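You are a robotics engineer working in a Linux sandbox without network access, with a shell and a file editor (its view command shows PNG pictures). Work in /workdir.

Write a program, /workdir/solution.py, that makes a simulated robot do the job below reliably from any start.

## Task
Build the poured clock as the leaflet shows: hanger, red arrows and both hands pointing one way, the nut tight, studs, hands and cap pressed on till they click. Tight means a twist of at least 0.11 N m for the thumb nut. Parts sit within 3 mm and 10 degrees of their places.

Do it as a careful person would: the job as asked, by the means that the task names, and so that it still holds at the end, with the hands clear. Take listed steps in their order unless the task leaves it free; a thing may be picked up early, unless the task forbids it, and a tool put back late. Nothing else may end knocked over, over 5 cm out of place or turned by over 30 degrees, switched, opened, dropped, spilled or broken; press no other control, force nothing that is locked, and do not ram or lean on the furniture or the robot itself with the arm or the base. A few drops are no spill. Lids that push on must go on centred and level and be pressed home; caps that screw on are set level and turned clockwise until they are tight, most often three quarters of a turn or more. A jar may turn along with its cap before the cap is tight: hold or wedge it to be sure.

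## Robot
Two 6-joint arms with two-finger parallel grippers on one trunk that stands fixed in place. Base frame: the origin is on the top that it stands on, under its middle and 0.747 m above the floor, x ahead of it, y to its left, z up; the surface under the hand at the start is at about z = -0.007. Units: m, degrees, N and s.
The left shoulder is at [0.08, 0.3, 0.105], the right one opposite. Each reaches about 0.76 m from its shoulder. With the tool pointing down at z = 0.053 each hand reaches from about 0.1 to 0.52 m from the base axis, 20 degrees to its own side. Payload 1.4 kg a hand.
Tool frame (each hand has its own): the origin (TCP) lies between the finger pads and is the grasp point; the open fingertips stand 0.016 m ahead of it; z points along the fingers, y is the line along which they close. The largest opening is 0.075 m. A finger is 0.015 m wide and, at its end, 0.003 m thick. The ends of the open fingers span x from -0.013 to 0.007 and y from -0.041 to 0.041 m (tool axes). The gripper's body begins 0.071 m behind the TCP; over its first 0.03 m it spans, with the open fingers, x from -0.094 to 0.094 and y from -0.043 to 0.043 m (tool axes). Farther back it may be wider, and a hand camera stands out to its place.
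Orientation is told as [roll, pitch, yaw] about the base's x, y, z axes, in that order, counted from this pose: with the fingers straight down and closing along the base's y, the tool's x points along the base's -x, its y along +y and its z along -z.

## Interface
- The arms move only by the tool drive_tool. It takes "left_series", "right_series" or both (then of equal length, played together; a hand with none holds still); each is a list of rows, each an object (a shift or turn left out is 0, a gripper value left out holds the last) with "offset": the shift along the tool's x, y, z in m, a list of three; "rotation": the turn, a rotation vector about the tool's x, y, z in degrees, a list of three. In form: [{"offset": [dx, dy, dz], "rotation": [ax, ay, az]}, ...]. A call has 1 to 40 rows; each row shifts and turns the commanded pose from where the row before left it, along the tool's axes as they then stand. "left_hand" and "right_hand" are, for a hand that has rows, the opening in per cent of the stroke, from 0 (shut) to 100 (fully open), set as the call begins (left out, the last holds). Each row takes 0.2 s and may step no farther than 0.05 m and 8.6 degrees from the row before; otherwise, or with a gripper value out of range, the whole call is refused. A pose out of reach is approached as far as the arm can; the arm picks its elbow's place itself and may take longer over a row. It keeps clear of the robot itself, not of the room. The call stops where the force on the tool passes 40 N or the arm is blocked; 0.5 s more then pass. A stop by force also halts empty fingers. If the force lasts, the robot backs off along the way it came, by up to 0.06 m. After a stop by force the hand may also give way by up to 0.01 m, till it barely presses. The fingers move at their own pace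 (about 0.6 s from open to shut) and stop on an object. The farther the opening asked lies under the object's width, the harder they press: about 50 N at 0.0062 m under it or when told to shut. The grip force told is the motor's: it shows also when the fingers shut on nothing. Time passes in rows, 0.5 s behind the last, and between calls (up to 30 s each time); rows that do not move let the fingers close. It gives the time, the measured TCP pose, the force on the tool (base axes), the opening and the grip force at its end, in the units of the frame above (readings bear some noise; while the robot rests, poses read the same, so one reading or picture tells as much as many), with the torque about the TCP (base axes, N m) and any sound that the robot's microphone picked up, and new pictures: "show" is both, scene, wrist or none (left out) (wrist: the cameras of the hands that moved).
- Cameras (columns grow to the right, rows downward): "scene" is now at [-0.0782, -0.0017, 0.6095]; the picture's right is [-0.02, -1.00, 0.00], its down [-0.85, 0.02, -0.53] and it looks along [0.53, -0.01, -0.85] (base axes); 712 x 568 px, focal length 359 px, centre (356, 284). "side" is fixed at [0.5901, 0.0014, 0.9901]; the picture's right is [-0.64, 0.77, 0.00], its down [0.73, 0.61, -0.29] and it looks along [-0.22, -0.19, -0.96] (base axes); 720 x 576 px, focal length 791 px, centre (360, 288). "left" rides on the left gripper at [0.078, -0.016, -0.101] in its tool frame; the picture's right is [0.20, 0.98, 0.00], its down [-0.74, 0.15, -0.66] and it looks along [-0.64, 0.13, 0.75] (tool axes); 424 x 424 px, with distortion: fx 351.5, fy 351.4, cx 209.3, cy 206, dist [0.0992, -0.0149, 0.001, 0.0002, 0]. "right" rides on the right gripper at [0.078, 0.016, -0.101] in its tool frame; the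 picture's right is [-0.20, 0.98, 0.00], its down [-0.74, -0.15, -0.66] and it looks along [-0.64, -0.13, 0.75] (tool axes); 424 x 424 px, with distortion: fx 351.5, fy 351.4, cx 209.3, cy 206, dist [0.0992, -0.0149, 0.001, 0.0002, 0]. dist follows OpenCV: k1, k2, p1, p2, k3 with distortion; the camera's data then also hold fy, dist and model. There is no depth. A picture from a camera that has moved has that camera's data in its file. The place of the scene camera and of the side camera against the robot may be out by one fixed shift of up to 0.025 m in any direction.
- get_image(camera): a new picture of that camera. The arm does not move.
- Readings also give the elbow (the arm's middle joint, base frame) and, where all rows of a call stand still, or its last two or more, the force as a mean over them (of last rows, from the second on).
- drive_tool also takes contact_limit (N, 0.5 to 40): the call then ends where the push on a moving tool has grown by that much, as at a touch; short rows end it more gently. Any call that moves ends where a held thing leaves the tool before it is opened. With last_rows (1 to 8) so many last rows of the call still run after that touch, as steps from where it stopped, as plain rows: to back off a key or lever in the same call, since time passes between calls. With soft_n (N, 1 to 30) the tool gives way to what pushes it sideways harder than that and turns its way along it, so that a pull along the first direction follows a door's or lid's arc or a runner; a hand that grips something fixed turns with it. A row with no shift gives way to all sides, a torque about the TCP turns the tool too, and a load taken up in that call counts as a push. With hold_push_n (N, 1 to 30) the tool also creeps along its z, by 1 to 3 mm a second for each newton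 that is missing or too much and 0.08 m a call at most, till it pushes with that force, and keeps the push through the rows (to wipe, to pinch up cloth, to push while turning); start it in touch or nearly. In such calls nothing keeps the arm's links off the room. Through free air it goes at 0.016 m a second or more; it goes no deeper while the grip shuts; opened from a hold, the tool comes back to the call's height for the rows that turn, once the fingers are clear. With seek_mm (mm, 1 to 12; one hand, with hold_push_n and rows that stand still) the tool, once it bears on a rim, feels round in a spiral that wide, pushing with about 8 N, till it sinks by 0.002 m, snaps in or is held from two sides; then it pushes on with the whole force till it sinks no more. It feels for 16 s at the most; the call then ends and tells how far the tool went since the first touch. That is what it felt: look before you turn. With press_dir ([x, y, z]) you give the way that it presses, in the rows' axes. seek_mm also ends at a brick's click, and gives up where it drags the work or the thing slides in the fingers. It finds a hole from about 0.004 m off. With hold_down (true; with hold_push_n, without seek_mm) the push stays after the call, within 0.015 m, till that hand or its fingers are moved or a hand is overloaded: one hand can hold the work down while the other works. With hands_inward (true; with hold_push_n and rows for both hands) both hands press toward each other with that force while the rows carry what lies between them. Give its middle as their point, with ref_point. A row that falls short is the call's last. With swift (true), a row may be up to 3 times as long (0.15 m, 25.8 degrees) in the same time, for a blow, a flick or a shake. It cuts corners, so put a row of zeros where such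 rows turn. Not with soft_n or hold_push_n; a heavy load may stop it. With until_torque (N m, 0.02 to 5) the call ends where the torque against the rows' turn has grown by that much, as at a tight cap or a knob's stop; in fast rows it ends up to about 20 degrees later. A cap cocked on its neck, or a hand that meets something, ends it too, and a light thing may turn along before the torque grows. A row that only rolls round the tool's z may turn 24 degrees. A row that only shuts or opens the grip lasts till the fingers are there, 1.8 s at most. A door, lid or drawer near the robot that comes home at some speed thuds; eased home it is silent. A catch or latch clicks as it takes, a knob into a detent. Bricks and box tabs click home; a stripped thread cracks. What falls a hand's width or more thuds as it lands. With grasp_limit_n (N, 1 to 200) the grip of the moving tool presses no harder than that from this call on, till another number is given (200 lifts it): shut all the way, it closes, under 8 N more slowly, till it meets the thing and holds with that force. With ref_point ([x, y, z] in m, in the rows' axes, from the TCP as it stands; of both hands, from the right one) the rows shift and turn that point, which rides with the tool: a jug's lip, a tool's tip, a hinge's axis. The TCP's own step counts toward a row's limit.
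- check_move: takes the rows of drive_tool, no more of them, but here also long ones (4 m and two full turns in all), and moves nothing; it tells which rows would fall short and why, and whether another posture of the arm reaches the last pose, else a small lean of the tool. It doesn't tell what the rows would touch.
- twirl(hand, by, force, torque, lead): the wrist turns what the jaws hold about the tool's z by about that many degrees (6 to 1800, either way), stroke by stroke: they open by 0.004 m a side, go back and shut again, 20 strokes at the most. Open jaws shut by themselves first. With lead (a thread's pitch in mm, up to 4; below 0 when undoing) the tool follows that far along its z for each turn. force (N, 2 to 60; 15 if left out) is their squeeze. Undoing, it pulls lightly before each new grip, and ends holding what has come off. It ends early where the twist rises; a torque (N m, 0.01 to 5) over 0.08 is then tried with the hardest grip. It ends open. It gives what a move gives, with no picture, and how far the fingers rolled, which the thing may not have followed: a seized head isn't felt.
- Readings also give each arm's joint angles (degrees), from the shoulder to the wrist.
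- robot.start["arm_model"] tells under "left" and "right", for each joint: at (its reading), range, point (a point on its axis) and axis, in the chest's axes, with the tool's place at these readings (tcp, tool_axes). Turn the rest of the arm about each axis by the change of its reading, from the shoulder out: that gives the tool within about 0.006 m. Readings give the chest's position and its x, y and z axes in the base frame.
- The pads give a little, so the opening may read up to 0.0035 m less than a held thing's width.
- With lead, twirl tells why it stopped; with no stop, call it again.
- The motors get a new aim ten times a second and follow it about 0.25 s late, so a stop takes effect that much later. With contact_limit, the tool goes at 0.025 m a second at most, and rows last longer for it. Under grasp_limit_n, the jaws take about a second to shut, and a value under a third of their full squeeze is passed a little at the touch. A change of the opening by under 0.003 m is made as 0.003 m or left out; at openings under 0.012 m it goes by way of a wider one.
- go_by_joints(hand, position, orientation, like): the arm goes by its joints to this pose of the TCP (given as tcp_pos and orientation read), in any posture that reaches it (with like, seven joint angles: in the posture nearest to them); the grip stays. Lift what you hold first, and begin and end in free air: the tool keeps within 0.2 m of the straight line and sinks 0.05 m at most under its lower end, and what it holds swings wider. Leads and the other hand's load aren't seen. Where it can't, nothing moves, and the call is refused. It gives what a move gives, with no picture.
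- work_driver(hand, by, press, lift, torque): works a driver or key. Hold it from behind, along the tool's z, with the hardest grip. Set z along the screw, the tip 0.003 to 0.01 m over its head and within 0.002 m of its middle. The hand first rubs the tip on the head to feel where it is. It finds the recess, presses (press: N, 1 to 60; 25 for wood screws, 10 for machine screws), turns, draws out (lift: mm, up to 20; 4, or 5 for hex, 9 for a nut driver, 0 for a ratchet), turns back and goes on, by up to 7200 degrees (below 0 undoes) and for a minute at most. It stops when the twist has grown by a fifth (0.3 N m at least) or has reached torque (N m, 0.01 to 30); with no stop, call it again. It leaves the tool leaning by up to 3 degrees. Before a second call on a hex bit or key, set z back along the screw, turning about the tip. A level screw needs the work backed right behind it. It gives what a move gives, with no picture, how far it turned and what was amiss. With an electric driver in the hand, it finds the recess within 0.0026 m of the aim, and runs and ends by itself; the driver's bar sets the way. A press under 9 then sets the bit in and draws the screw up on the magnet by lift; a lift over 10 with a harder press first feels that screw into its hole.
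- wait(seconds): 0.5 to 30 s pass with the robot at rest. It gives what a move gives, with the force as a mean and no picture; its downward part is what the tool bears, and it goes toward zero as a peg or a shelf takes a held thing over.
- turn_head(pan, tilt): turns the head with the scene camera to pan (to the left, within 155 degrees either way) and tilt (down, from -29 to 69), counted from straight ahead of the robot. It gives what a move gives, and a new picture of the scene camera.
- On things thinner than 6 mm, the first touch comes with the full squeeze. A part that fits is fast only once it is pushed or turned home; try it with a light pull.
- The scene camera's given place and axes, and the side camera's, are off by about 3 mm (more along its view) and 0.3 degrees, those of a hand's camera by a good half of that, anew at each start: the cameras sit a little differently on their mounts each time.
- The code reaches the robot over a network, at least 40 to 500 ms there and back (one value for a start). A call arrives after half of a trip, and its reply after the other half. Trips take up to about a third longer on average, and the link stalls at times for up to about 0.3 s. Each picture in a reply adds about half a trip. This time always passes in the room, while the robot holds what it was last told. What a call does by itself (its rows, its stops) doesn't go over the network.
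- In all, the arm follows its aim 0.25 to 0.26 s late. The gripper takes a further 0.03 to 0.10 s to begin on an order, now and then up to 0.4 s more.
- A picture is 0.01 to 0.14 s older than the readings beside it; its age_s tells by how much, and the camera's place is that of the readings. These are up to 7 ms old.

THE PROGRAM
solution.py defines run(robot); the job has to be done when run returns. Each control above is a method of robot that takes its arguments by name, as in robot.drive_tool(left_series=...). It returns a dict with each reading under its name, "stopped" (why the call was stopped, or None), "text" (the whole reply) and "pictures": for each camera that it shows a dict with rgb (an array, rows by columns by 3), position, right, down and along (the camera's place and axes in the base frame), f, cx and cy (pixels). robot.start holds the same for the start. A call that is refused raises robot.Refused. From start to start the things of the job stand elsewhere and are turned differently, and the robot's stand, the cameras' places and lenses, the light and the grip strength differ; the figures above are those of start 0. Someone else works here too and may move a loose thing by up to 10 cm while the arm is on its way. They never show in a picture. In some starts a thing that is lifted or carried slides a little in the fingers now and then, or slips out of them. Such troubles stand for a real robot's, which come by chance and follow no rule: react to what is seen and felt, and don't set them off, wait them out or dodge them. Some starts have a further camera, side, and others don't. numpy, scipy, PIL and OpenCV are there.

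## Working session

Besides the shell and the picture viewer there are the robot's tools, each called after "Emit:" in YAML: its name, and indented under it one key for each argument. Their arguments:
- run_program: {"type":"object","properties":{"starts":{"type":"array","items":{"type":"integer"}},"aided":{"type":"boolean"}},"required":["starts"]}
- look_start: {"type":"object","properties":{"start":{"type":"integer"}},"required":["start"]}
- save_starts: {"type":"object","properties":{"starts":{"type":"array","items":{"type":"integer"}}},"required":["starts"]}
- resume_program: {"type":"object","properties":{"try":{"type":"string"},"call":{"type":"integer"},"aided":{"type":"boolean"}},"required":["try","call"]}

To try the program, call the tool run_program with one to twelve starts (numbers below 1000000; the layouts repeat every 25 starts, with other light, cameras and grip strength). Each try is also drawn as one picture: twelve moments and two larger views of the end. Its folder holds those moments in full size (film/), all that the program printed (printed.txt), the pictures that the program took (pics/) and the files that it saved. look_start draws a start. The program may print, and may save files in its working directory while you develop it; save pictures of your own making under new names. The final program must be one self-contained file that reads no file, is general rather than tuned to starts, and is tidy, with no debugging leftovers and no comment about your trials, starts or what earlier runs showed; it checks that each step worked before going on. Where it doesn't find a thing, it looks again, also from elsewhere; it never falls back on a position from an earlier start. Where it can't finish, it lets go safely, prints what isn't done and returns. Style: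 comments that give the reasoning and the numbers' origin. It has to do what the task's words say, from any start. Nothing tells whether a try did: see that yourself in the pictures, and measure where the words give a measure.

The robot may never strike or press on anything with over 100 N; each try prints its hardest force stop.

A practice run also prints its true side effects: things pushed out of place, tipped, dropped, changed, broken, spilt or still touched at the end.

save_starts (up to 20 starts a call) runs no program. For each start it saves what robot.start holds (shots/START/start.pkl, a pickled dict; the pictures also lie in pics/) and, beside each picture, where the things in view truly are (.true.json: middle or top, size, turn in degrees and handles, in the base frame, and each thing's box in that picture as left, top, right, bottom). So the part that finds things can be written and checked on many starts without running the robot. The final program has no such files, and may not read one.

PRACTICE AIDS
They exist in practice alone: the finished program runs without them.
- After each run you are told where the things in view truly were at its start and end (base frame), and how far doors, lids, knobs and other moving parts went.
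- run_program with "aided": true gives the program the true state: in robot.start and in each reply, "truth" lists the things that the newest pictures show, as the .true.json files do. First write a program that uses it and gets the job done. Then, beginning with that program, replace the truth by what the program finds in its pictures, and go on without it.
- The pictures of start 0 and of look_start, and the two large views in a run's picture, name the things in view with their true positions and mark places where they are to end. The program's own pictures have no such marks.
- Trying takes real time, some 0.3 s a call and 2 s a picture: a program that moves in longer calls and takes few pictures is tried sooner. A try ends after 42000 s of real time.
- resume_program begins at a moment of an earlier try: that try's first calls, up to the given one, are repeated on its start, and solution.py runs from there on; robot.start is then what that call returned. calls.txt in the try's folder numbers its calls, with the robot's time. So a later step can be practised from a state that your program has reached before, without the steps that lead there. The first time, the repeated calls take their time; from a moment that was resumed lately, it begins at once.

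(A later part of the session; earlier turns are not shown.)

```bash
cd /workdir; wc -l src/*.py; cat src/e_arm.py
```

```text
   146 src/a_base.py
   261 src/b_shapes.py
   111 src/c_belief.py
   296 src/d_vision.py
   248 src/e_arm.py
   198 src/f_world.py
   215 src/g_motion.py
   229 src/h_search.py
   275 src/i_planning.py
   393 src/j_handling.py
   136 src/k_job.py
  2508 total
# ------------------------------------------------------------------ one arm

# Rough mass (kg) and centre of links 2 to 6, for the torque of their weight.
MASSES = [(1.4, (0, 0, 132)), (1.0, (-30, 0, 122)), (0.45, (-40, 0, 37)), (0.4, (0, 0, 0)),
          (0.7, (5, 0, 75))]
# Under that torque a joint droops by its backlash, which a small torque (N m) takes up, and by
# some give per N m. These were fitted to the hand cameras' pictures of things that stand still.
BACKLASH, TAKE_UP = 0.2 * DEG, np.repeat([0.5, 0.15], 3)
GIVE = DEG * np.repeat([0.045, 0.2], 3)
# How far else a joint may be from its reading: a fixed offset, a share of its droop, two terms
# that vary with its angle, and play, which is new after each move.
JOINT_DOUBT = np.array([DEG * np.repeat([0.8, 2.7], 3), [0.25] * 6, *[[0.2 * DEG] * 6] * 2])
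PLAY = DEG * np.array([0.16, 0.08, 0.1, 0.16, 0.15, 0.15])
# Friction leaves each joint this far short of its command, so commands lead by as much. The
# lead builds up over the joint's first travel. Both were measured with small steps.
FRICTION = DEG * np.array([0.18, 0.28, 0.27, 0.20, 0.15, 0.20])
FRICTION_TRAVEL = DEG * np.array([0.17, 0.05, 0.05, 0.07, 0.05, 0.07])
STIFFNESS = 1000 * np.array([80, 80, 80, 10, 10, 10])   # N mm a radian, from pressing on a top
ROW_GRAIN = doubt(0.1, 0.1, 0.01, 0.01)     # finer parts of a row get lost on the way
MOST_TRIM = doubt(7, 7, 2, 2)           # more than friction explains; it would press with 4 N
PARKED = DEG * np.array([0, -20, 62, 86, 0, 0])     # high over its own foot, out of the head's view
# Sections of a finger: z, far x, inner and outer y from its pad. The near x is always 7.
FINGER = np.array([[14.5, -4, 0, 3], [-13, -28, 0.8, 7.5], [-45, -58, 3, 21], [-72, -84, 8, 27]])


def finger_hulls(opening, margin=0):
    return np.array([[(x, side * (opening / 2 + y), z) for z, far, inner, outer in FINGER
                      for x in (far - margin, 7 + margin) for y in (inner - margin, outer + margin)]
                     for side in (-1, 1)])


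def finger_points(opening):
    points = []
    for z in (14.5, 10, 5, -1, -8, -16, -25, -35, -45):
        far, inner, outer = (np.interp(-z, -FINGER[:, 0], FINGER[:, k]) for k in (1, 2, 3))
        ys = np.outer([-1, 1], opening / 2 + np.array([inner, outer])).ravel()
        points.append(at_height(grid(np.linspace(far, 7, 3 if z > 0 else 5), ys), z))
    return np.concatenate(points)


def body_points(side, opening):
    """The gripper behind its fingers: racks that slide out with them, motor and camera."""
    half = max(43, opening / 2 + 28)
    return np.r_[at_height(grid(np.linspace(-72, 7, 5), (-opening / 2 - 25, opening / 2 + 25)), -60),
                 at_height(grid(np.linspace(-93, 6, 6), np.linspace(-half, half, 5)), -71),
                 at_height(grid([-94], np.linspace(-half, half, 5)), -50),
                 at_height(grid((-93, -44, 6), (-half, half)), -88),
                 np.concatenate([at_height(circle(62, -44, 0, 8), z) for z in (-115, -150, -195)]),
                 np.concatenate([at_height(circle(width, 80, -16 * side, 10), z)
                                 for width, z in ((28, -88), (38, -100), (34, -122))]),
                 at_height(grid((10, 30, 50), (-10, 10)), -95)]


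def arm_points(side, joints):
    """Points round the wrist's motors, the forearm and the elbow, in base axes."""
    links = link_poses(side, joints)
    wrist = np.array(list(itertools.product((-105, -35, 35), (-40, 40), (-35, 40, 105))))
    forearm = np.array([*itertools.product((-85, -30), (-30, 30), (-10, 70, 150, 220)),
                        *itertools.product((-30, 30), (-36, 36), (-30, 30))])
    return np.concatenate([apply(links[3], wrist), apply(links[2], forearm)], -2)


class Arm:
    """Drives one arm by true poses, and is the frame of its tool."""

    def __init__(self, robot, belief, name):
        self.robot, self.belief, self.name = robot, belief, name
        self.side = side = 1 if name == "left" else -1
        self.axis = np.array([LINKS[0][0][X], side * ARM_Y])
        self.terms = belief.add(JOINT_DOUBT.ravel()).reshape(JOINT_DOUBT.shape)
        belief.mean[self.terms[1]] = 1
        self.play = belief.add(PLAY)
        self.foot = belief.add([3, 3, 2])
        mount = shift(78, -16 * side, -101)
        mount[:3, :3] = Rotation.from_matrix(np.transpose([
            [0.203 * side, 0.979, 0], [-0.739, 0.153 * side, -0.656],
            [-0.6426, 0.133 * side, 0.7545]])).as_matrix()
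        self.camera = Frame(belief, self, mount @ shift(z=-1.1), doubt(1, 2.1, 0.16, 0.16))
        self.held, self.clicked = None, False
        self.joints = np.zeros(6)
        self.read(robot.start)
        self.restart()

    def restart(self):
        """After a stop, or a call that steers itself, the robot's command is where the arm is."""
        self.command, self.aim = self.reading, self.joints
        self.slack = self.trim = np.zeros(6)

    def resync(self):
        """In free air the arm is within a few millimetres of the robot's command, which the
        one kept here is eased toward. After a stop under load it may be far out."""
        error = untwist(inv(link_poses(self.side, self.aim)[6]) @ self.reading)
        self.command = self.command @ twist(error * (0.2 if (abs(error) < MOST_TRIM).all() else 1))

    def read(self, reply):
        self.reading = shift(*np.multiply(reply[self.name + "_tcp_pos"], 1000))
        self.reading[:3, :3] = Rotation.from_euler(
            "xyz", reply[self.name + "_orientation"], degrees=True).as_matrix() @ DOWN[:3, :3]
        self.opening = 1000 * reply[self.name + "_opening"]
        self.clicked |= any(word in str(reply.get("heard")) for word in ("snap", "click"))
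        joints = joints_for(self.side, self.reading)
        kept = np.exp(-abs(joints - self.joints) / (0.6 * DEG) - 0.05)
        self.belief.fade(self.play, kept, PLAY * np.sqrt(1 - kept ** 2))
        self.joints, self.pattern, self.known = joints, self.patterns(joints), {}

    def patterns(self, joints):
        """What the terms of JOINT_DOUBT are multiplied by in a posture."""
        links = link_poses(self.side, joints)
        torque, mass, moment = np.zeros(joints.shape), 0, 0
        for k in range(5, 0, -1):
            mass += MASSES[k - 1][0]
            moment = moment + MASSES[k - 1][0] * (links[k] @ [*MASSES[k - 1][1], 1])[..., :3]
            lever = (moment - mass * links[k][..., :3, 3]) / 1000
            torque[..., k] = (np.cross(lever, [0, 0, -9.81]) * links[k][..., :3, LINKS[k][1]]).sum(-1)
        swing = joints - DEG * np.array([0, 20, 90, 60, 0, 0])      # from a usual posture
        droop = BACKLASH * np.tanh(torque / TAKE_UP) + GIVE * torque
        return np.stack([np.ones(joints.shape), droop, np.sin(swing), 1 - np.cos(swing)], -2)

    @property
    def true_joints(self):
        mean = self.belief.mean
        return self.joints + (self.pattern * mean[self.terms]).sum(0) + mean[self.play]

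    def state(self):
        mean, joints = self.belief.mean, self.true_joints
        key = len(mean), *joints, *mean[self.foot]
            links = shift(*mean[self.foot]) @ link_poses(self.side, joints)
            axes = np.array([link[:3, axis] for link, (_, axis) in zip(links, LINKS)])
            screws = np.c_[np.cross(links[:6, :3, 3], axes), axes].T
            slopes = np.zeros((6, len(mean)))
            slopes[:, self.terms] = screws[:, None] * self.pattern
            slopes[:, self.play] = screws
            slopes[:3, self.foot] = np.eye(3)
            self.known = {key: (links[6], slopes)}
        return tuple(part.copy() for part in self.known[key])

    @property
    def pose(self):
        return self.state()[0]

    @property
    def shape(self):
        left, right = finger_hulls(self.opening, 0.4)
        return Shape(99).solid(left).solid(right)

    @property
    def load(self):
        """The corners of the held part in tool axes."""
        return apply(self.held.within(self), self.held.shape.corners) if self.held else None

    def joints_at(self, tool):
        """The joint readings at which the tool truly has this pose."""
        true = joints = joints_for(self.side, shift(*-self.belief.mean[self.foot]) @ tool)
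        for _ in range(2):
            joints = true - (self.patterns(joints) * self.belief.mean[self.terms]).sum(-2)
        return joints

    def tool_at(self, joints):
        joints = joints + (self.patterns(joints) * self.belief.mean[self.terms]).sum(-2)
        return shift(*self.belief.mean[self.foot]) @ link_poses(self.side, joints)[6]

    @staticmethod
    def row(step):
        return {"offset": (step[:3] / 1000).tolist(), "rotation": (step[3:] / DEG).tolist()}

    def allows(self, postures):
        """Whether the robot, which keeps clear of itself, lets the arm take these postures."""
        postures = postures[np.isfinite(postures).all(1)]
        tools = link_poses(self.side, postures)[6]
        if (apply(tools, np.array([[0, 0, 0], -TCP]))[..., X] > 260).all():
            return True
        lead = np.linspace([self.aim, PARKED], [PARKED, postures[0]], 3, False, axis=1)
        tools = [self.command, *link_poses(self.side, lead.reshape(6, 6))[6], *tools]
        rows = [self.row(untwist(inv(a) @ b)) for a, b in zip(tools, tools[1:])]
        try:
            text = self.robot.check_move(**{self.name + "_series": rows})["text"]
        except self.robot.Refused:
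            return False
        short = re.search(r"short: rows? [\d, to]*?(\d+) \(", text)
        log("   check", text[:90]) if "every" not in text else 0  #dev
        return not short or int(short[1]) <= 6

    def drive(self, postures, opening=None, **options):
        """Moves through the joint readings, one to a row. The robot's command carries over
        from call to call, so it is kept here too."""
        if not np.isfinite(postures).all():
            raise Trouble(f"a pose is out of the {self.name} arm's reach")
        if opening is not None:
            options[self.name + "_hand"] = float(np.clip(100 * opening / STROKE, 0, 100))
        tools = link_poses(self.side, np.array([self.aim, *postures]))[6]
        postures = np.concatenate([
            np.linspace(start, end, 1 + len(between(*ends, 42, 7.8 * DEG)))[1:]
            for start, end, *ends in zip([self.aim, *postures], postures, tools, tools[1:])])
        for first in range(0, len(postures), 40):
            rows, before = [], (self.aim, self.command)
            for aim in np.clip(postures[first:first + 40], *RANGES):
                self.slack = np.clip(self.slack + (aim - self.aim) / FRICTION_TRAVEL, -1, 1)
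                command = link_poses(self.side, np.clip(aim + FRICTION * self.slack, *RANGES))[6]
                step = ROW_GRAIN * np.round(untwist(inv(self.command) @ command) / ROW_GRAIN)
                self.aim, self.command = aim, self.command @ twist(step)
                rows.append(self.row(step))
            try:
                reply = self.robot.drive_tool(**{self.name + "_series": rows}, **options)
            except self.robot.Refused as refusal:
                self.aim, self.command = before
                raise Trouble(f"the robot refused a move: {refusal}") from refusal
            self.read(reply)
            log_move(self, len(rows), options, reply)  #dev
            if why := reply["stopped"] or ", ".join(key for key in reply if "out of reach" in key):
                self.restart()
                if reply["stopped"] or abs(self.joints - postures[-1]).max() > 2.5 * DEG:
                    raise Stopped(f"the {self.name} arm stopped: {why}")

    def follow(self, poses, free=True, **options):
        """Moves through true poses. If the tool is free, what it is off its aim is partly sag
        and partly chance, and most of it is trimmed away; else it is a push, and is not."""
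        if free:
            error = untwist(inv(self.pose) @ self.tool_at(self.aim))
            self.trim = np.clip(0.7 * self.trim + 0.3 * error, -MOST_TRIM, MOST_TRIM)
        self.drive(self.joints_at(np.array([*poses, poses[-1]]) @ twist(self.trim)), **options)

    def push(self, point, forces, turns=(0, 0, 0), start=None):
        """Pushes with these forces, one to a row, at a point that touches something, while the
        tool turns about it by these rotation vectors (all in base axes). The joints are springs,
        so each one's aim leads by its share of the torque."""
        turns = twist(np.pad(np.broadcast_to(turns, np.shape(forces)), [(0, 0), (3, 0)]))
        tools = shift(*point) @ turns @ shift(*-point) @ self.tool_at(self.joints if start is None else start)
        links = link_poses(self.side, joints_for(self.side, tools))
        torques = [(np.cross(point - link[:, :3, 3], forces) * link[:, :3, axis]).sum(1)
                   for link, (_, axis) in zip(links, LINKS)]
        self.drive(self.joints_at(tools) + np.transpose(torques) / STIFFNESS)

    def move(self, goal, step=12.0, **options):
        self.follow(between(self.pose, goal, step), **options)

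    def set_opening(self, opening, **options):
        self.slack = np.zeros(6)        # else the hand would creep on meanwhile
        self.drive([self.aim] * 3, opening, **options)


def between(start, end, step=20.0, turn_step=7 * DEG):
    """Poses along the straight way from one pose to another, without the first."""
    way = end[:3, 3] - start[:3, 3]
    swing = untwist(inv(start) @ end) * [0, 0, 0, 1, 1, 1]
    count = int(np.ceil(max(norm(way) / step, norm(swing) / turn_step, 1e-9)))
    return np.array([shift(*way * k / count) @ start @ twist(swing * k / count)
                     for k in range(1, count + 1)])
```

```bash
cd /workdir; cat src/a_base.py src/g_motion.py
```

```text
"""Builds the poured clock of the leaflet.

The arms are soft and their readings are some degrees out, while the parts fit within
tenths of a millimetre. So one Kalman filter keeps the errors of both arms and of the
cameras together with the poses of all things, and every picture updates it by fitting the
things' edges. Each part is brought over its seat by that filter, finds the last half
millimetre by touch, and is looked at again before the next one is taken.

Lengths are millimetres and angles radians, except at the robot's interface.
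"""
import contextlib
import copy
import itertools
import re

import cv2
import numpy as np
from numpy.linalg import inv, norm
from scipy.spatial import ConvexHull, QhullError
from scipy.spatial.transform import Rotation

DEG = np.pi / 180
X, Y, Z = range(3)


class Trouble(Exception):
    """A step did not work out; it may be tried again."""


class Stopped(Trouble):
    """The robot ended a move early."""


class NoWay(Trouble):
    """Something stands between an arm and its goal."""


# A degenerate fit or pose counts as a step gone wrong, too.
FAULTS = (Trouble, ValueError, IndexError, ArithmeticError, QhullError, cv2.error)


# ------------------------------------------------------------------ poses

def shift(x=0.0, y=0.0, z=0.0):
    pose = np.eye(4)
    pose[:3, 3] = x, y, z
    return pose


def turn(axis, angle):
    """The pose turned about one axis; an array of angles gives an array of poses."""
    pose = np.tile(np.eye(4), np.shape(angle) + (1, 1))
    a, b = (axis + 1) % 3, (axis + 2) % 3
    pose[..., a, a] = pose[..., b, b] = np.cos(angle)
    pose[..., b, a] = np.sin(angle)
    pose[..., a, b] = -np.sin(angle)
    return pose


def twist(six):
    """Shift and rotation vector as a pose."""
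    six = np.asarray(six, float)
    pose = np.tile(np.eye(4), six.shape[:-1] + (1, 1))
    pose[..., :3, :3] = Rotation.from_rotvec(six[..., 3:]).as_matrix()
    pose[..., :3, 3] = six[..., :3]
    return pose


def untwist(pose):
    return np.r_[pose[:3, 3], Rotation.from_matrix(pose[:3, :3]).as_rotvec()]


def apply(pose, points):
    return points @ np.swapaxes(pose[..., :3, :3], -1, -2) + pose[..., None, :3, 3]


def adjoint(pose):
    """Carries a small twist from the pose's own axes to the axes it is given in."""
    out = np.zeros((6, 6))
    out[:3, :3] = out[3:, 3:] = pose[:3, :3]
    out[:3, 3:] = np.cross(pose[:3, 3], pose[:3, :3].T).T
    return out


def wrap(angle):
    return (angle + np.pi) % (2 * np.pi) - np.pi


def yaw_of(pose):
    return np.arctan2(pose[1, 0] - pose[0, 1], pose[0, 0] + pose[1, 1])


def tilt_of(pose):
    return np.arccos(np.clip(pose[2, 2], -1, 1))


def upright(pose):
    """The pose with its tilt taken out."""
    return shift(*pose[:3, 3]) @ turn(Z, yaw_of(pose))


# ------------------------------------------------------------------ arm kinematics

# Offset and axis of each joint, and the joints' ranges, as in robot.start["arm_model"].
# The fingers stand 44 mm off the last joint's axis.
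LINKS = [((60, 0, 105), Z), ((20, 0, 0), Y), ((0, 0, 264), Y),
         ((-60, 0, 245), Y), ((0, 0, 74), X), ((0, 0, 0), Z)]
TCP = np.array([44, 0, 166.2])
ARM_Y = 300
RANGES = DEG * np.array([[-148, -88, 2, -88, -88, -118], [148, 118, 175, 88, 88, 118]])
STRAIGHT = np.arctan2(60, 245)          # the elbow's reading with the arm stretched out
STROKE = 75
DOWN = turn(Y, np.pi)                   # the tool's axes with the fingers straight down


def link_poses(side, joints):
    """Poses of the six links and of the tool; side is 1 for the left arm, -1 for the right."""
    pose, poses = shift(y=side * ARM_Y), []
    for k, (offset, axis) in enumerate(LINKS):
        pose = pose @ shift(*offset) @ turn(axis, joints[..., k])
        poses.append(pose)
    return poses + [pose @ shift(*TCP)]


def joints_for(side, tool):
    """Closed-form joint angles with the elbow up; NaN where a pose is out of reach."""
    wrist = tool[..., :3, 3] - tool[..., :3, :3] @ TCP - LINKS[0][0] - [0, side * ARM_Y, 0]
    swivel = np.arctan2(wrist[..., 1], wrist[..., 0])
    hand = turn(Z, -swivel) @ tool
    pitch = np.arctan2(hand[..., 0, 2], hand[..., 2, 2]) % (2 * np.pi)
    out = norm(wrist[..., :2], axis=-1) - 20 - 74 * np.sin(pitch)
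    up = wrist[..., 2] - 74 * np.cos(pitch)
    upper, fore = 264, np.hypot(245, 60)
    cosine = (out ** 2 + up ** 2 - upper ** 2 - fore ** 2) / (2 * upper * fore)
    bend = np.arccos(np.where(abs(cosine) < 1.004, np.clip(cosine, -1, 1), np.nan))
    shoulder = np.arctan2(out, up) - np.arctan2(fore * np.sin(bend), upper + fore * cosine)
    elbow = bend + STRAIGHT
    return np.stack([swivel, shoulder, elbow, pitch - shoulder - elbow,
                     np.arcsin(np.clip(-hand[..., 1, 2], -1, 1)),
                     np.arctan2(hand[..., 1, 0], hand[..., 1, 1])], -1)


def joint_room(joints):
    """How far the joint nearest to its end stop is from it; negative if out of reach."""
    room = np.minimum(joints - RANGES[0], RANGES[1] - joints).min(-1)
    return np.nan_to_num(room, nan=-1.0)
# ------------------------------------------------------------------ moving about

BLOCKED = 100                           # the crowding of a pose that touches something


class Relief:
    """Height maps of the obstacles, grown by three margins: the least for the fingers, the
    least for the rest of the arm, and a comfortable one."""

    MARGINS = (1.2, 6, 16)
    ORIGIN, CELL, SIZE = np.array([-350, -950]), 2.0, np.array([700, 950])

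    def __init__(self, floor):
        self.heights = np.stack([np.full(self.SIZE, floor + margin, np.float32)
                                 for margin in (0.2, 4, 12)])

    def add(self, shape, pose, extra=0.0):
        for planes, corners in shape.solids:
            cells = (apply(pose, corners)[:, :2] - self.ORIGIN) / self.CELL
            planes = np.float32(planes @ inv(pose))
            slope = np.where(abs(planes[:, 2]) < 1e-5, 1e-5, planes[:, 2])
            for heights, margin in zip(self.heights, np.add(self.MARGINS, extra)):
                pad = margin / self.CELL + 2
                low = np.clip(cells.min(0) - pad, 0, self.SIZE).astype(int)
                high = np.clip(cells.max(0) + pad, 0, self.SIZE).astype(int)
                xs, ys = (np.float32(np.arange(low[k], high[k]) * self.CELL + self.ORIGIN[k])
                          for k in (X, Y))
                level = (float(margin) - planes[:, 3] - xs[:, None, None] * planes[:, 0]
                         - ys[:, None] * planes[:, 1]) / slope
                top, bottom = level[..., slope > 0].min(2), level[..., slope < 0].max(2)
                window = heights[low[0]:high[0], low[1]:high[1]]
                np.maximum(window, top, out=window, where=top > bottom)

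    def height(self, points, margin):
        cells = np.clip(np.nan_to_num(points[..., :2] - self.ORIGIN) / self.CELL + 0.5,
                        0, self.SIZE - 1).astype(int)
        return self.heights[margin, cells[..., 0], cells[..., 1]]

    def touches(self, points, margin):
        return (points[..., 2] < self.height(points, margin)).any(-1)

    def crowding(self, arm, tools, opening, load=None):
        """For tool poses: 0 with room to spare, up to 7 with little, or BLOCKED."""
        joints = joints_for(arm.side, tools)
        fingers = finger_points(opening)
        fingers = apply(tools, fingers if load is None else np.r_[fingers, load])
        body = apply(tools, body_points(arm.side, opening))
        rest = np.concatenate([body, arm_points(arm.side, joints)], -2)
        # The robot may refuse to fold its gripper nearer than 62 mm to its upper arm's axis.
        near = apply(inv(link_poses(arm.side, np.nan_to_num(joints))[1]),
                     np.concatenate([body, fingers[..., ::12, :]], -2))
        near[..., Z] -= np.clip(near[..., Z], 0, 264)
        near = norm(near, axis=-1).min(-1)
        folded = (near < 62) | (joints[..., 2] + joints[..., 3] > 208 * DEG)
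        return np.where(self.touches(fingers, 0) | self.touches(rest, 1) | (near < 42), BLOCKED,
                        self.touches(fingers, 1) + 5 * folded + self.touches(rest, 2))


def leaning(yaw, lean):
    """Tool axes with the fingers leaning from straight down toward the direction yaw. With a
    lean above 0 the camera is on the low side."""
    return turn(Z, yaw) @ turn(Y, -np.asarray(lean)) @ DOWN


def raised(pose, height):
    return shift(z=height) @ pose


class Mover(World):
    """Brings the arms from place to place without touching anything."""

    def __init__(self, robot):
        super().__init__(robot)
        self.walls = Relief(-np.inf)
        self.last = None                # the newest picture of a hand camera

    def robot_shape(self, resting=None):
        """The head's pole, both arms' feet and their plates, and an arm resting over its foot."""
        parts = [(circle(96, corners=12), 60), (box(-110, 30, -30, 30), 700)]
        for arm in self.arms:
            y = arm.axis[Y]
            parts += [(box(20, 100, y - 110, y + 110), 20), (circle(96, *arm.axis, 12), 140)]
            parts += [(circle(120, 45, y, 8), 700), (circle(136, *arm.axis, 16), 200)] * (arm is resting)
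        shape = Shape(99)
        for outline, top in parts:
            shape.solid(np.r_[at_height(outline, -20), at_height(outline, top)])
        return shape

    def relief(self, arm=None, without=()):
        relief = Relief(self.table.pose[2, 3])
        for thing, pose in self.placed().items():
            if thing not in without and thing.rests_on(self.table):
                relief.add(thing.shape, pose, 6 * (thing.name == "leaflet"))
        if arm:
            relief.add(self.robot_shape(self.arms[arm.side > 0]), np.eye(4))
            np.maximum(relief.heights, self.walls.heights, out=relief.heights)
        return relief

    def note_walls(self, pictures):
        """The green top stands in a corner, with walls behind the leaflet and to its right."""
        points = [apply(thing.pose, thing.shape.corners) for thing in self.placed()]
        for picture in pictures:
            green = cv2.morphologyEx(np.uint8(picture.layers[0][..., TABLE] > 0.6) & picture.clear,
                                     cv2.MORPH_OPEN, np.ones((7, 7)))
            _, labels, stats, _ = cv2.connectedComponentsWithStats(green)
            green = (green > 0) & (stats[labels, cv2.CC_STAT_AREA] > 1500)
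            points.append(picture.on_level(np.argwhere(green)[::3, ::-1], self.table.pose[2, 3]))
        points = np.concatenate(points)[:, :2]
        sides = ConvexHull(points[norm(points, axis=1) < 1500]).equations
        xs, ys = (np.arange(Relief.SIZE[k]) * Relief.CELL + Relief.ORIGIN[k] for k in (X, Y))
        leaflet = self.kit["leaflet"]
        corner = leaflet.pose[:2, :2].sum(1) if leaflet.parent else np.array([1, -0.5])
        room = np.full(Relief.SIZE, np.inf)
        for nx, ny, offset in sides[sides[:, :2] @ corner > -0.5]:
            room = np.minimum(room, -nx * xs[:, None] - ny * ys - offset)
        room[(abs(xs[:, None] - 110) < 220) & (abs(abs(ys) - ARM_Y) < 70)] = 99     # the parked arms
        self.walls.heights = np.float32([np.where(room < margin, 2000, -np.inf) for margin in (12, 15, 35)])

    def route(self, arm, goal, opening):
        """Joint postures to the goal by the lowest arch that is clear, and whether one is."""
        relief, best = self.relief(arm), None
        load = arm.load
        for arch, wrist in itertools.product((0, 0.12, 0.25, 0.45, 0.7, 1), (0, 1)):
            share = arch * np.array([0, 1, 1, wrist, wrist, 0])
            knots = [arm.aim, *(end + share * (PARKED - end) for end in (arm.aim, goal)), goal]
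            way = np.concatenate([np.linspace(a, b, 80) for a, b in zip(knots, knots[1:])])
            tools = arm.tool_at(way)
            # Rows may be 50 mm and 8.6 degrees long; count the way in a little less than that.
            swing = Rotation.from_matrix(np.swapaxes(tools[:-1, :3, :3], 1, 2) @ tools[1:, :3, :3])
            rows = np.r_[0, np.cumsum(np.maximum(norm(np.diff(tools[:, :3, 3], axis=0), axis=1) / 36,
                                                 swing.magnitude() / (7 * DEG)) + 1e-9)]
            crowding = relief.crowding(arm, tools[1::2], opening, load) @ np.diff(rows)[::2]
            if crowding < 1.2 * BLOCKED and not arm.allows(way[np.searchsorted(
                    rows, np.linspace(min(0.5, rows[-1]), rows[-1], 30))]):
                crowding += 1.2 * BLOCKED
            if best is None or crowding + 0.05 * rows[-1] < best[0]:
                best = crowding + 0.05 * rows[-1], crowding, way, rows
            if crowding < 0.1:
                break
        _, crowding, way, rows = best
        log(f"  route arch {arch} crowding {crowding:.1f} rows {rows[-1]:.1f}") if crowding > 0.1 else 0  #dev
        steps = np.linspace(0, rows[-1], int(rows[-1]) + 2)[1:]
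        way = np.transpose([np.interp(steps, rows, angles) for angles in way.T])
        return way, crowding < 1.2 * BLOCKED

    @staticmethod
    def is_parked(arm):
        return abs(arm.aim - PARKED).max() < 2 * DEG

    def park(self, arm):
        if not self.is_parked(arm):
            arm.drive(self.route(arm, PARKED, arm.opening)[0])

    def make_way_for(self, arm):
        """Only one arm is out over the table at a time."""
        self.park(self.arms[arm.side > 0])

    def travel(self, arm, tool, opening=None):
        self.make_way_for(arm)
        goal = arm.joints_at(tool)
        if joint_room(goal) < -DEG:
            raise Trouble(f"a pose is out of the {arm.name} arm's reach")
        for _ in range(2):
            way, clear = self.route(arm, goal, opening or arm.opening)
            if clear:
                arm.trim = np.zeros(6)
                arm.drive([*way, goal, goal], opening)
                return arm.resync()
            self.park(arm)
        raise NoWay(f"there is no clear way for the {arm.name} arm")

    def look(self, arm):
        self.last = self.picture(arm)
        return self.observe(self.last)

    def viewpoint(self, arm, point, distance, slant, roll, across):
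        """Cost and pose of the tool that shows the point above the gap between the fingers,
        seen at about that slant from straight above, with the wrist rolled about so far, and
        with the line of sight square to the direction across."""
        sight = (arm.camera.local @ [0, -0.25 * distance, 0.97 * distance, 1])[:3]
        yaws, leans = grid(np.arange(0, 360, 10), np.arange(-25, 56, 8)).T * DEG
        # At the end of its reach, the hand looks down steeply only when it is rolled over.
        tools = leaning(yaws, leans) @ turn(Z, np.c_[[0, -112, 112]] * DEG)
        tools = shift(*point) @ tools.reshape(-1, 4, 4) @ shift(*-sight)
        joints = arm.joints_at(tools)
        fine = joint_room(joints) > 2 * DEG
        if not fine.any():
            return np.inf, None
        tools, joints = tools[fine], joints[fine]
        # The arm may not be calibrated yet, so it must also be clear 20 mm lower down.
        relief = self.relief(arm)
        crowding = relief.crowding(arm, raised(tools, -20), STROKE, arm.load)
        sights = ((tools @ arm.camera.local)[:, :3, 3] - point) / distance
        if distance < 260:              # a small thing must be seen down to its foot
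            rays = point + sights[:, None] * np.c_[12:120:3] - [0, 0, 6]
            crowding += 5 * (rays[..., Z] < relief.height(rays, 0)).any(1)
        cost = (np.where(crowding >= BLOCKED, np.inf, 0.3 * crowding) + 0.5 * abs(joints[:, 4])
                + 2 * abs(np.arccos(sights[:, Z].clip(-1, 1)) - slant * DEG)
                + 0.5 * abs(joints[:, 5] - roll * DEG) + 6 * (sights @ across) ** 2)
        return cost.min(), tools[cost.argmin()]

    def view(self, point, distance, slant=35, roll=0.0, arms=None, across=(0, 0, 0)):
        """Looks at a point with the hand camera that gets there best. Gives what it saw."""
        self.last = None
        for farther in (0, 30, 70, 150, 260) if distance < 350 else (0, -50, -100, -160):
            offers = [(*self.viewpoint(arm, point, distance + farther, slant, roll, across), arm)
                      for arm in arms or self.arms]
            # An arm that is out already is sooner there; one that holds a part sees less.
            cost, tool, arm = min(offers, key=lambda offer: offer[0] + 2 * bool(offer[2].held)
                                  + 0.4 * self.is_parked(offer[2]))
            if cost < np.inf:
                with contextlib.suppress(NoWay):
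                    self.travel(arm, tool, None if arm.held else STROKE)
                    return self.look(arm)
        return set()
```

```bash
cd /workdir; cat src/c_belief.py src/f_world.py
```

```text
# ------------------------------------------------------------------ what is known, and how well

def doubt(xy=0.0, z=0.0, tilt=0.0, yaw=0.0, lying=np.eye(4)):
    """Standard deviations of a pose, in the axes of a thing that lies so. Angles in degrees."""
    return abs([[xy, xy, z], [tilt * DEG, tilt * DEG, yaw * DEG]] @ lying[:3, :3]).ravel()


class Belief:
    """One Kalman filter over all unknowns, so that what a picture tells of one thing also
    corrects the arm that took it and everything that arm has seen before."""

    def __init__(self):
        self.mean = np.zeros(0)
        self.cov = np.zeros((0, 0))

    def add(self, sigmas):
        index = len(self.mean) + np.arange(len(sigmas))
        self.mean = np.pad(self.mean, (0, len(index)))
        self.cov = np.pad(self.cov, (0, len(index)))
        self.fade(index, 0, sigmas)
        return index

    def fade(self, index, kept, sigmas):
        """These unknowns keep that share of their value and get fresh noise."""
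        scale = np.ones(len(self.mean))
        scale[index] = kept
        self.mean = self.mean * scale
        self.cov = self.cov * np.outer(scale, scale)
        self.cov[index, index] += np.square(sigmas)

    def gain(self, rows):
        """Kalman gain for measurement rows that are scaled to unit noise."""
        spread = self.cov @ rows.T
        return spread @ inv(rows @ spread + np.eye(len(rows)))

    def update(self, rows, misses):
        gain = self.gain(rows)
        self.mean = self.mean + gain @ misses
        cov = self.cov - gain @ (rows @ self.cov)
        self.cov = (cov + cov.T) / 2


class Frame:
    """A pose that is known, with some doubt, relative to a parent frame."""

    def __init__(self, belief, parent, local, sigmas):
        self.belief, self.parent, self.local = belief, parent, local
        self.index = belief.add(sigmas)

    def state(self):
        """The pose in base axes and its twist for a change of each unknown."""
        if self.parent:
            base, slopes = self.parent.state()
        else:
            base, slopes = np.eye(4), np.zeros((6, len(self.belief.mean)))
        error = self.belief.mean[self.index]
        slopes[:, self.index] = adjoint(base @ self.local @ shift(*error[:3]))
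        return base @ self.local @ twist(error), slopes

    @property
    def pose(self):
        return self.state()[0]

    def seen_from(self, other):
        """The pose in the other's axes, with the slopes in its own."""
        (pose, slopes), (base, base_slopes) = self.state(), other.state()
        return inv(base) @ pose, adjoint(inv(pose)) @ (slopes - base_slopes)

    def within(self, other):
        return inv(other.pose) @ self.pose

    def put(self, parent, local, sigmas):
        """Forgets where it was."""
        self.parent, self.local = parent, local
        self.belief.fade(self.index, 0, sigmas)

    def loosen(self, sigmas, axes=None):
        """Adds doubt along its own axes, or along those of another pose."""
        modes = adjoint(np.eye(4) if axes is None else inv(self.pose) @ axes) * sigmas
        self.belief.cov = self.belief.cov.copy()
        self.belief.cov[np.ix_(self.index, self.index)] += modes @ modes.T

    def hand_over(self, parent, step=np.eye(4)):
        """From now on it moves with another parent; what is known of it is kept. A step in
        its own axes corrects a pose that was taken for a look-alike."""
        local, slopes = self.seen_from(parent)
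        self.parent, self.local = parent, local @ step
        change = np.eye(len(self.belief.mean))
        change[self.index] = adjoint(inv(step)) @ slopes
        self.belief.cov = change @ self.belief.cov @ change.T
        self.belief.mean = self.belief.mean.copy()
        self.belief.mean[self.index] = 0


class Thing(Frame):
    def __init__(self, belief, name, shape):
        super().__init__(belief, None, np.eye(4), doubt())
        self.name, self.shape = name, shape

    @property
    def middle(self):
        return apply(self.pose, self.shape.middle[None])[0]

    @property
    def root(self):
        """The lowest thing of the pile that this one is part of."""
        return self.parent.root if isinstance(self.parent, Thing) else self

    def rests_on(self, other):
        parent = self.parent
        return parent is other or isinstance(parent, Thing) and parent.rests_on(other)
# ------------------------------------------------------------------ the table and what is on it

class World:
    """Keeps track of the things by the cameras."""

    def __init__(self, robot):
        self.robot = robot
        self.belief = belief = Belief()
        self.random = np.random.default_rng(0)
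        self.arms = [Arm(robot, belief, name) for name in ("left", "right")]
        self.table = Frame(belief, None, shift(z=-5), doubt(z=4))
        # The head camera is out by one shift of up to 25 mm, and sits loosely on its mount.
        self.head = Frame(belief, Frame(belief, None, np.eye(4), doubt(10, 10)), np.eye(4),
                          doubt(2, 4, 0.25, 0.25))
        self.things = []
        self.reference = {}

    def new(self, name):
        self.things.append(Thing(self.belief, name, SHAPES[name]))
        return self.things[-1]

    def placed(self):
        return {thing: thing.pose for thing in self.things
                if thing.rests_on(self.table) or isinstance(thing.parent, Arm)}

    def picture(self, arm=None, data=None):
        """A picture of an arm's camera or of the head's, with the robot masked out."""
        name = arm.name if arm else "scene"
        data = data or self.robot.get_image(camera=name)["pictures"][name]
        seen = self.reference.setdefault(name, [])
        if (colour := table_colour(data["rgb"])) is not None:
            seen.append(colour)
        reference = np.median(seen, 0) if seen else np.array([-0.08, -0.18, 4.8])
        if arm:
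            picture = Picture(data, arm.camera, reference)
            picture.clear[345:] = 0             # the gripper's body fills these rows
            hulls = apply(inv(arm.camera.within(arm)), finger_hulls(arm.opening, 1))
        else:
            head = copy.copy(self.head)         # shares the unknowns, keeps this picture's pose
            head.local = shift(*np.multiply(data["position"], 1000))
            head.local[:3, :3] = Rotation.from_matrix(np.transpose(
                [data["right"], data["down"], data["along"]])).as_matrix()
            picture = Picture(data, head, reference)
            hulls = [apply(inv(head.pose), hull) for each in self.arms
                     for hull in self.arm_hulls(each)]
        for hull in hulls:
            picture.fill(picture.clear, hull, 0)
        return picture

    @staticmethod
    def arm_hulls(arm):
        links = link_poses(arm.side, arm.true_joints)
        half = max(43, arm.opening / 2 + 28)
        boxes = [(0, (-35, 50), (-40, 40), (-90, 30)), (1, (-30, 30), (-35, 35), (0, 295)),
                 (2, (-85, -30), (-30, 30), (-10, 260)), (3, (-100, 35), (-38, 38), (-30, 105)),
                 (6, (-75, -13), (-31, 31), (-195, -85)), (6, (-90, 7), (-half, half), (-88, -50))]
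        return [apply(links[k], np.array(list(itertools.product(*spans)))) for k, *spans in boxes]

    def fit(self, picture, thing, span=99):
        """Fits one thing near where it is believed to be. Gives how well it fits, or 0 if it
        is not seen there; the belief changes only with a good fit."""
        belief = self.belief
        mean, cov, blockers = belief.mean, belief.cov, self.placed()
        outline = Outline(picture, thing, blockers)
        if (count := len(outline.edges)) < 16:
            return 0
        riders = (Outline(picture, other, blockers) for other in blockers if other.rests_on(thing))
        change = rough_fit(outline, riders, self.random, span)
        if np.any(change):
            belief.mean = mean + change
            outline = Outline(picture, thing, self.placed())
        merit = 0
        if len(outline.edges) >= 16:
            share = fine_fit(outline, mean) * min(1, 1.15 * len(outline.edges) / count)
            colour = outline.colour_share()
            # Clutter puts an edge under a third of the points by chance, and under more of few.
            needed = 0.65 + 1.3 / np.sqrt(len(outline.edges))
            held = isinstance(thing.parent, Arm)        # then it is there, whatever is behind it
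            merit = share + 0.3 * min(max(colour, 0.5) if held else colour, 0.6)
            merit *= merit > needed - 0.05 * held
            log_fit(picture, outline, share, colour, merit, mean, cov)  #dev
        if not merit:
            belief.mean, belief.cov = mean, cov
        return merit

    def give_leeway(self, thing):
        """Allows for a thing having been nudged, or having slid in the fingers, unnoticed."""
        yaw = 0 if thing.name in ROUND else 6
        if isinstance(thing.parent, Arm):       # it pivots between the pads, and slides up or down
            thing.loosen([0.5, 0.2, 0.5, 2 * DEG, 6 * DEG, 2 * DEG], thing.parent.pose @ shift(z=12))
            thing.loosen(doubt(0, 2 * (thing.name != "dial"), 0, yaw * thing.name.endswith("hand")),
                         upright(thing.pose))
        elif thing.parent is self.table or thing.name in KNOBS and thing.parent.name == "board":
            thing.loosen(doubt(3, 0, 0, yaw / 2, thing.local))
        else:
            thing.loosen(doubt(0.4, 0, 0, yaw))

    def track(self, picture, thing, edges, biggest):
        """Fits a thing where it is believed to be. Unless that fits well, it is also tried
        within its leeway, and left there if that fits clearly better."""
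        belief = self.belief
        before = belief.mean, belief.cov
        merit = self.fit(picture, thing)
        edge_on = thing.name == "dial" and thing.parent is picture.camera.parent
        if merit < 1 and edges > 30 and not edge_on:
            first, (belief.mean, belief.cov) = (belief.mean, belief.cov), before
            self.give_leeway(thing)
            if biggest and edges > 100 and isinstance(arm := picture.camera.parent, Arm):
                belief.fade(arm.play, 1, 2.5 * PLAY)    # it may be the arm, in a posture new to it
            least = 0 if isinstance(thing.parent, Arm) else 0.8 + 1.3 / np.sqrt(edges)
            if self.fit(picture, thing) > max(merit + 0.1, least):
                DEV.line += "*"  #dev
                return True
            belief.mean, belief.cov = first
        return merit > 0

    def observe(self, picture, names=SHAPES.keys() - {"leaflet"}):
        """Fits the things in the picture, the biggest first. Gives those it saw."""
        log_picture(self, picture)  #dev
        blockers = self.placed()
        sizes = {thing: len(Outline(picture, thing, blockers).edges)
                 for thing in blockers if thing.name in names}
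        return {thing for thing in sorted(sizes, key=sizes.get, reverse=True)
                if sizes[thing] >= 16 and self.track(picture, thing, sizes[thing],
                                                     sizes[thing] == max(sizes.values()))}

    def spots_of(self, thing):
        """The colour spots of a thing and, with less weight, of what lies on it."""
        return np.concatenate([
            np.c_[apply(part.within(thing), part.shape.spots[:, :3]),
                  part.shape.spots[:, 3:] * [1, 1 if part is thing else 0.25]]
            for part in self.things if part is thing or part.rests_on(thing)])

    def guesses(self, picture, thing, z):
        """Upright poses at the height z whose colours suit the picture, the best first."""
        spots = self.spots_of(thing)
        size = norm(thing.shape.corners[:, :2], axis=1).max()
        view = inv(picture.camera.pose)
        scale = picture.focal[0] / (picture.camera.pose[2, 3] - z) / 1.3      # pixels a mm
        stride = int(np.clip(size * scale / 5, 2, 16))
        blur = 1 if stride < 3 else 2 if stride < 8 else 4
        places = picture.on_level(grid(*(np.arange(4, n - 4, stride) for n in picture.size)), z)
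        places = twist(np.pad(places[norm(places, axis=1) < 1100], [(0, 0), (0, 3)]))
        turns = turn(Z, np.arange(0, 360, 5) * DEG)
        merit = np.max([picture.colour_match(view @ places @ each, spots, blur)
                        for each in turns[::9]], 0)
        poses = places[np.argsort(-merit)[:60]] @ turns[:, None]
        for step in (0.12, 0.05, 0.02, 0):          # each turn finds its own best place
            merit = picture.colour_match(view @ poses, spots, blur if step > 0.03 else 1)
            best = poses[np.arange(len(turns)), merit.argmax(1)]
            nudges = grid(range(-2, 3), range(-2, 3)) * step * min(size, 100)
            poses = twist(np.pad(nudges, [(0, 0), (0, 4)])) @ best[:, None]
        merit = merit.max(1)
        peaks = np.flatnonzero(merit >= np.max([np.roll(merit, k) for k in range(-4, 5)], 0))
        return [best[k] for k in peaks[np.argsort(-merit[peaks])][:4] if merit[k] > 0.25]

    def try_poses(self, picture, thing, choices, favours=0.0):
        """Keeps the (parent, local pose, doubt) that fits the picture best, if any does.
        Gives the merit of each, 0 where it does not fit."""
        before = thing.parent, thing.local, self.belief.mean, self.belief.cov
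        merits, result = np.zeros(len(choices)), before
        for k, (choice, favour) in enumerate(zip(choices, merits + favours)):
            self.belief.mean, self.belief.cov = before[2:]
            thing.put(*choice)
            if merit := self.fit(picture, thing, 5):
                merit += favour + (picture.cover(thing) / 100 if thing.name in KNOBS else 1.6 *
                                   picture.colour_match(thing.within(picture.camera),
                                                        self.spots_of(thing), 0))
                DEV.line += f"={merit:.2f}"  #dev
            if merit > merits.max():
                result = *choice[:2], self.belief.mean, self.belief.cov
            merits[k] = merit
        thing.parent, thing.local, self.belief.mean, self.belief.cov = result
        return merits

    def find(self, picture, thing):
        """Looks all over the picture for a thing that stands on the table or on the puck."""
        log_picture(self, picture)  #dev
        floor = self.table.pose
        z = floor[2, 3] + (35.2 if thing.name == "dial" else 0)
        sigmas = doubt(40, 2, 1, 15) if thing.name == "leaflet" else doubt(40, 0.1, 0.1, 15)
        choices = [(self.table, inv(floor) @ pose, sigmas) for pose in self.guesses(picture, thing, z)]
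        return (self.try_poses(picture, thing, choices) > 0).any()

    def read_arrow(self, picture, thing):
        """Outlines repeat as a thing turns; a close picture of its red arrow settles its turn."""
        if thing.name not in ("dial", "movement"):
            return True
        arrow = thing.shape.spots[thing.shape.spots[:, 3] == RED]
        angles = np.arange(0, 360, 3 if thing.name == "dial" else 90) * DEG
        merit = picture.colour_match(thing.within(picture.camera) @ turn(Z, angles), arrow, 1)
        if merit.max() < 0.4 * arrow[:, 4].sum():
            return False
        if merit[0] < 0.8 * merit.max():
            thing.hand_over(thing.parent, turn(Z, angles[merit.argmax()]))
            thing.loosen(doubt(0.5, 0, 0, 3))
            return bool(self.fit(picture, thing))
        return True
```

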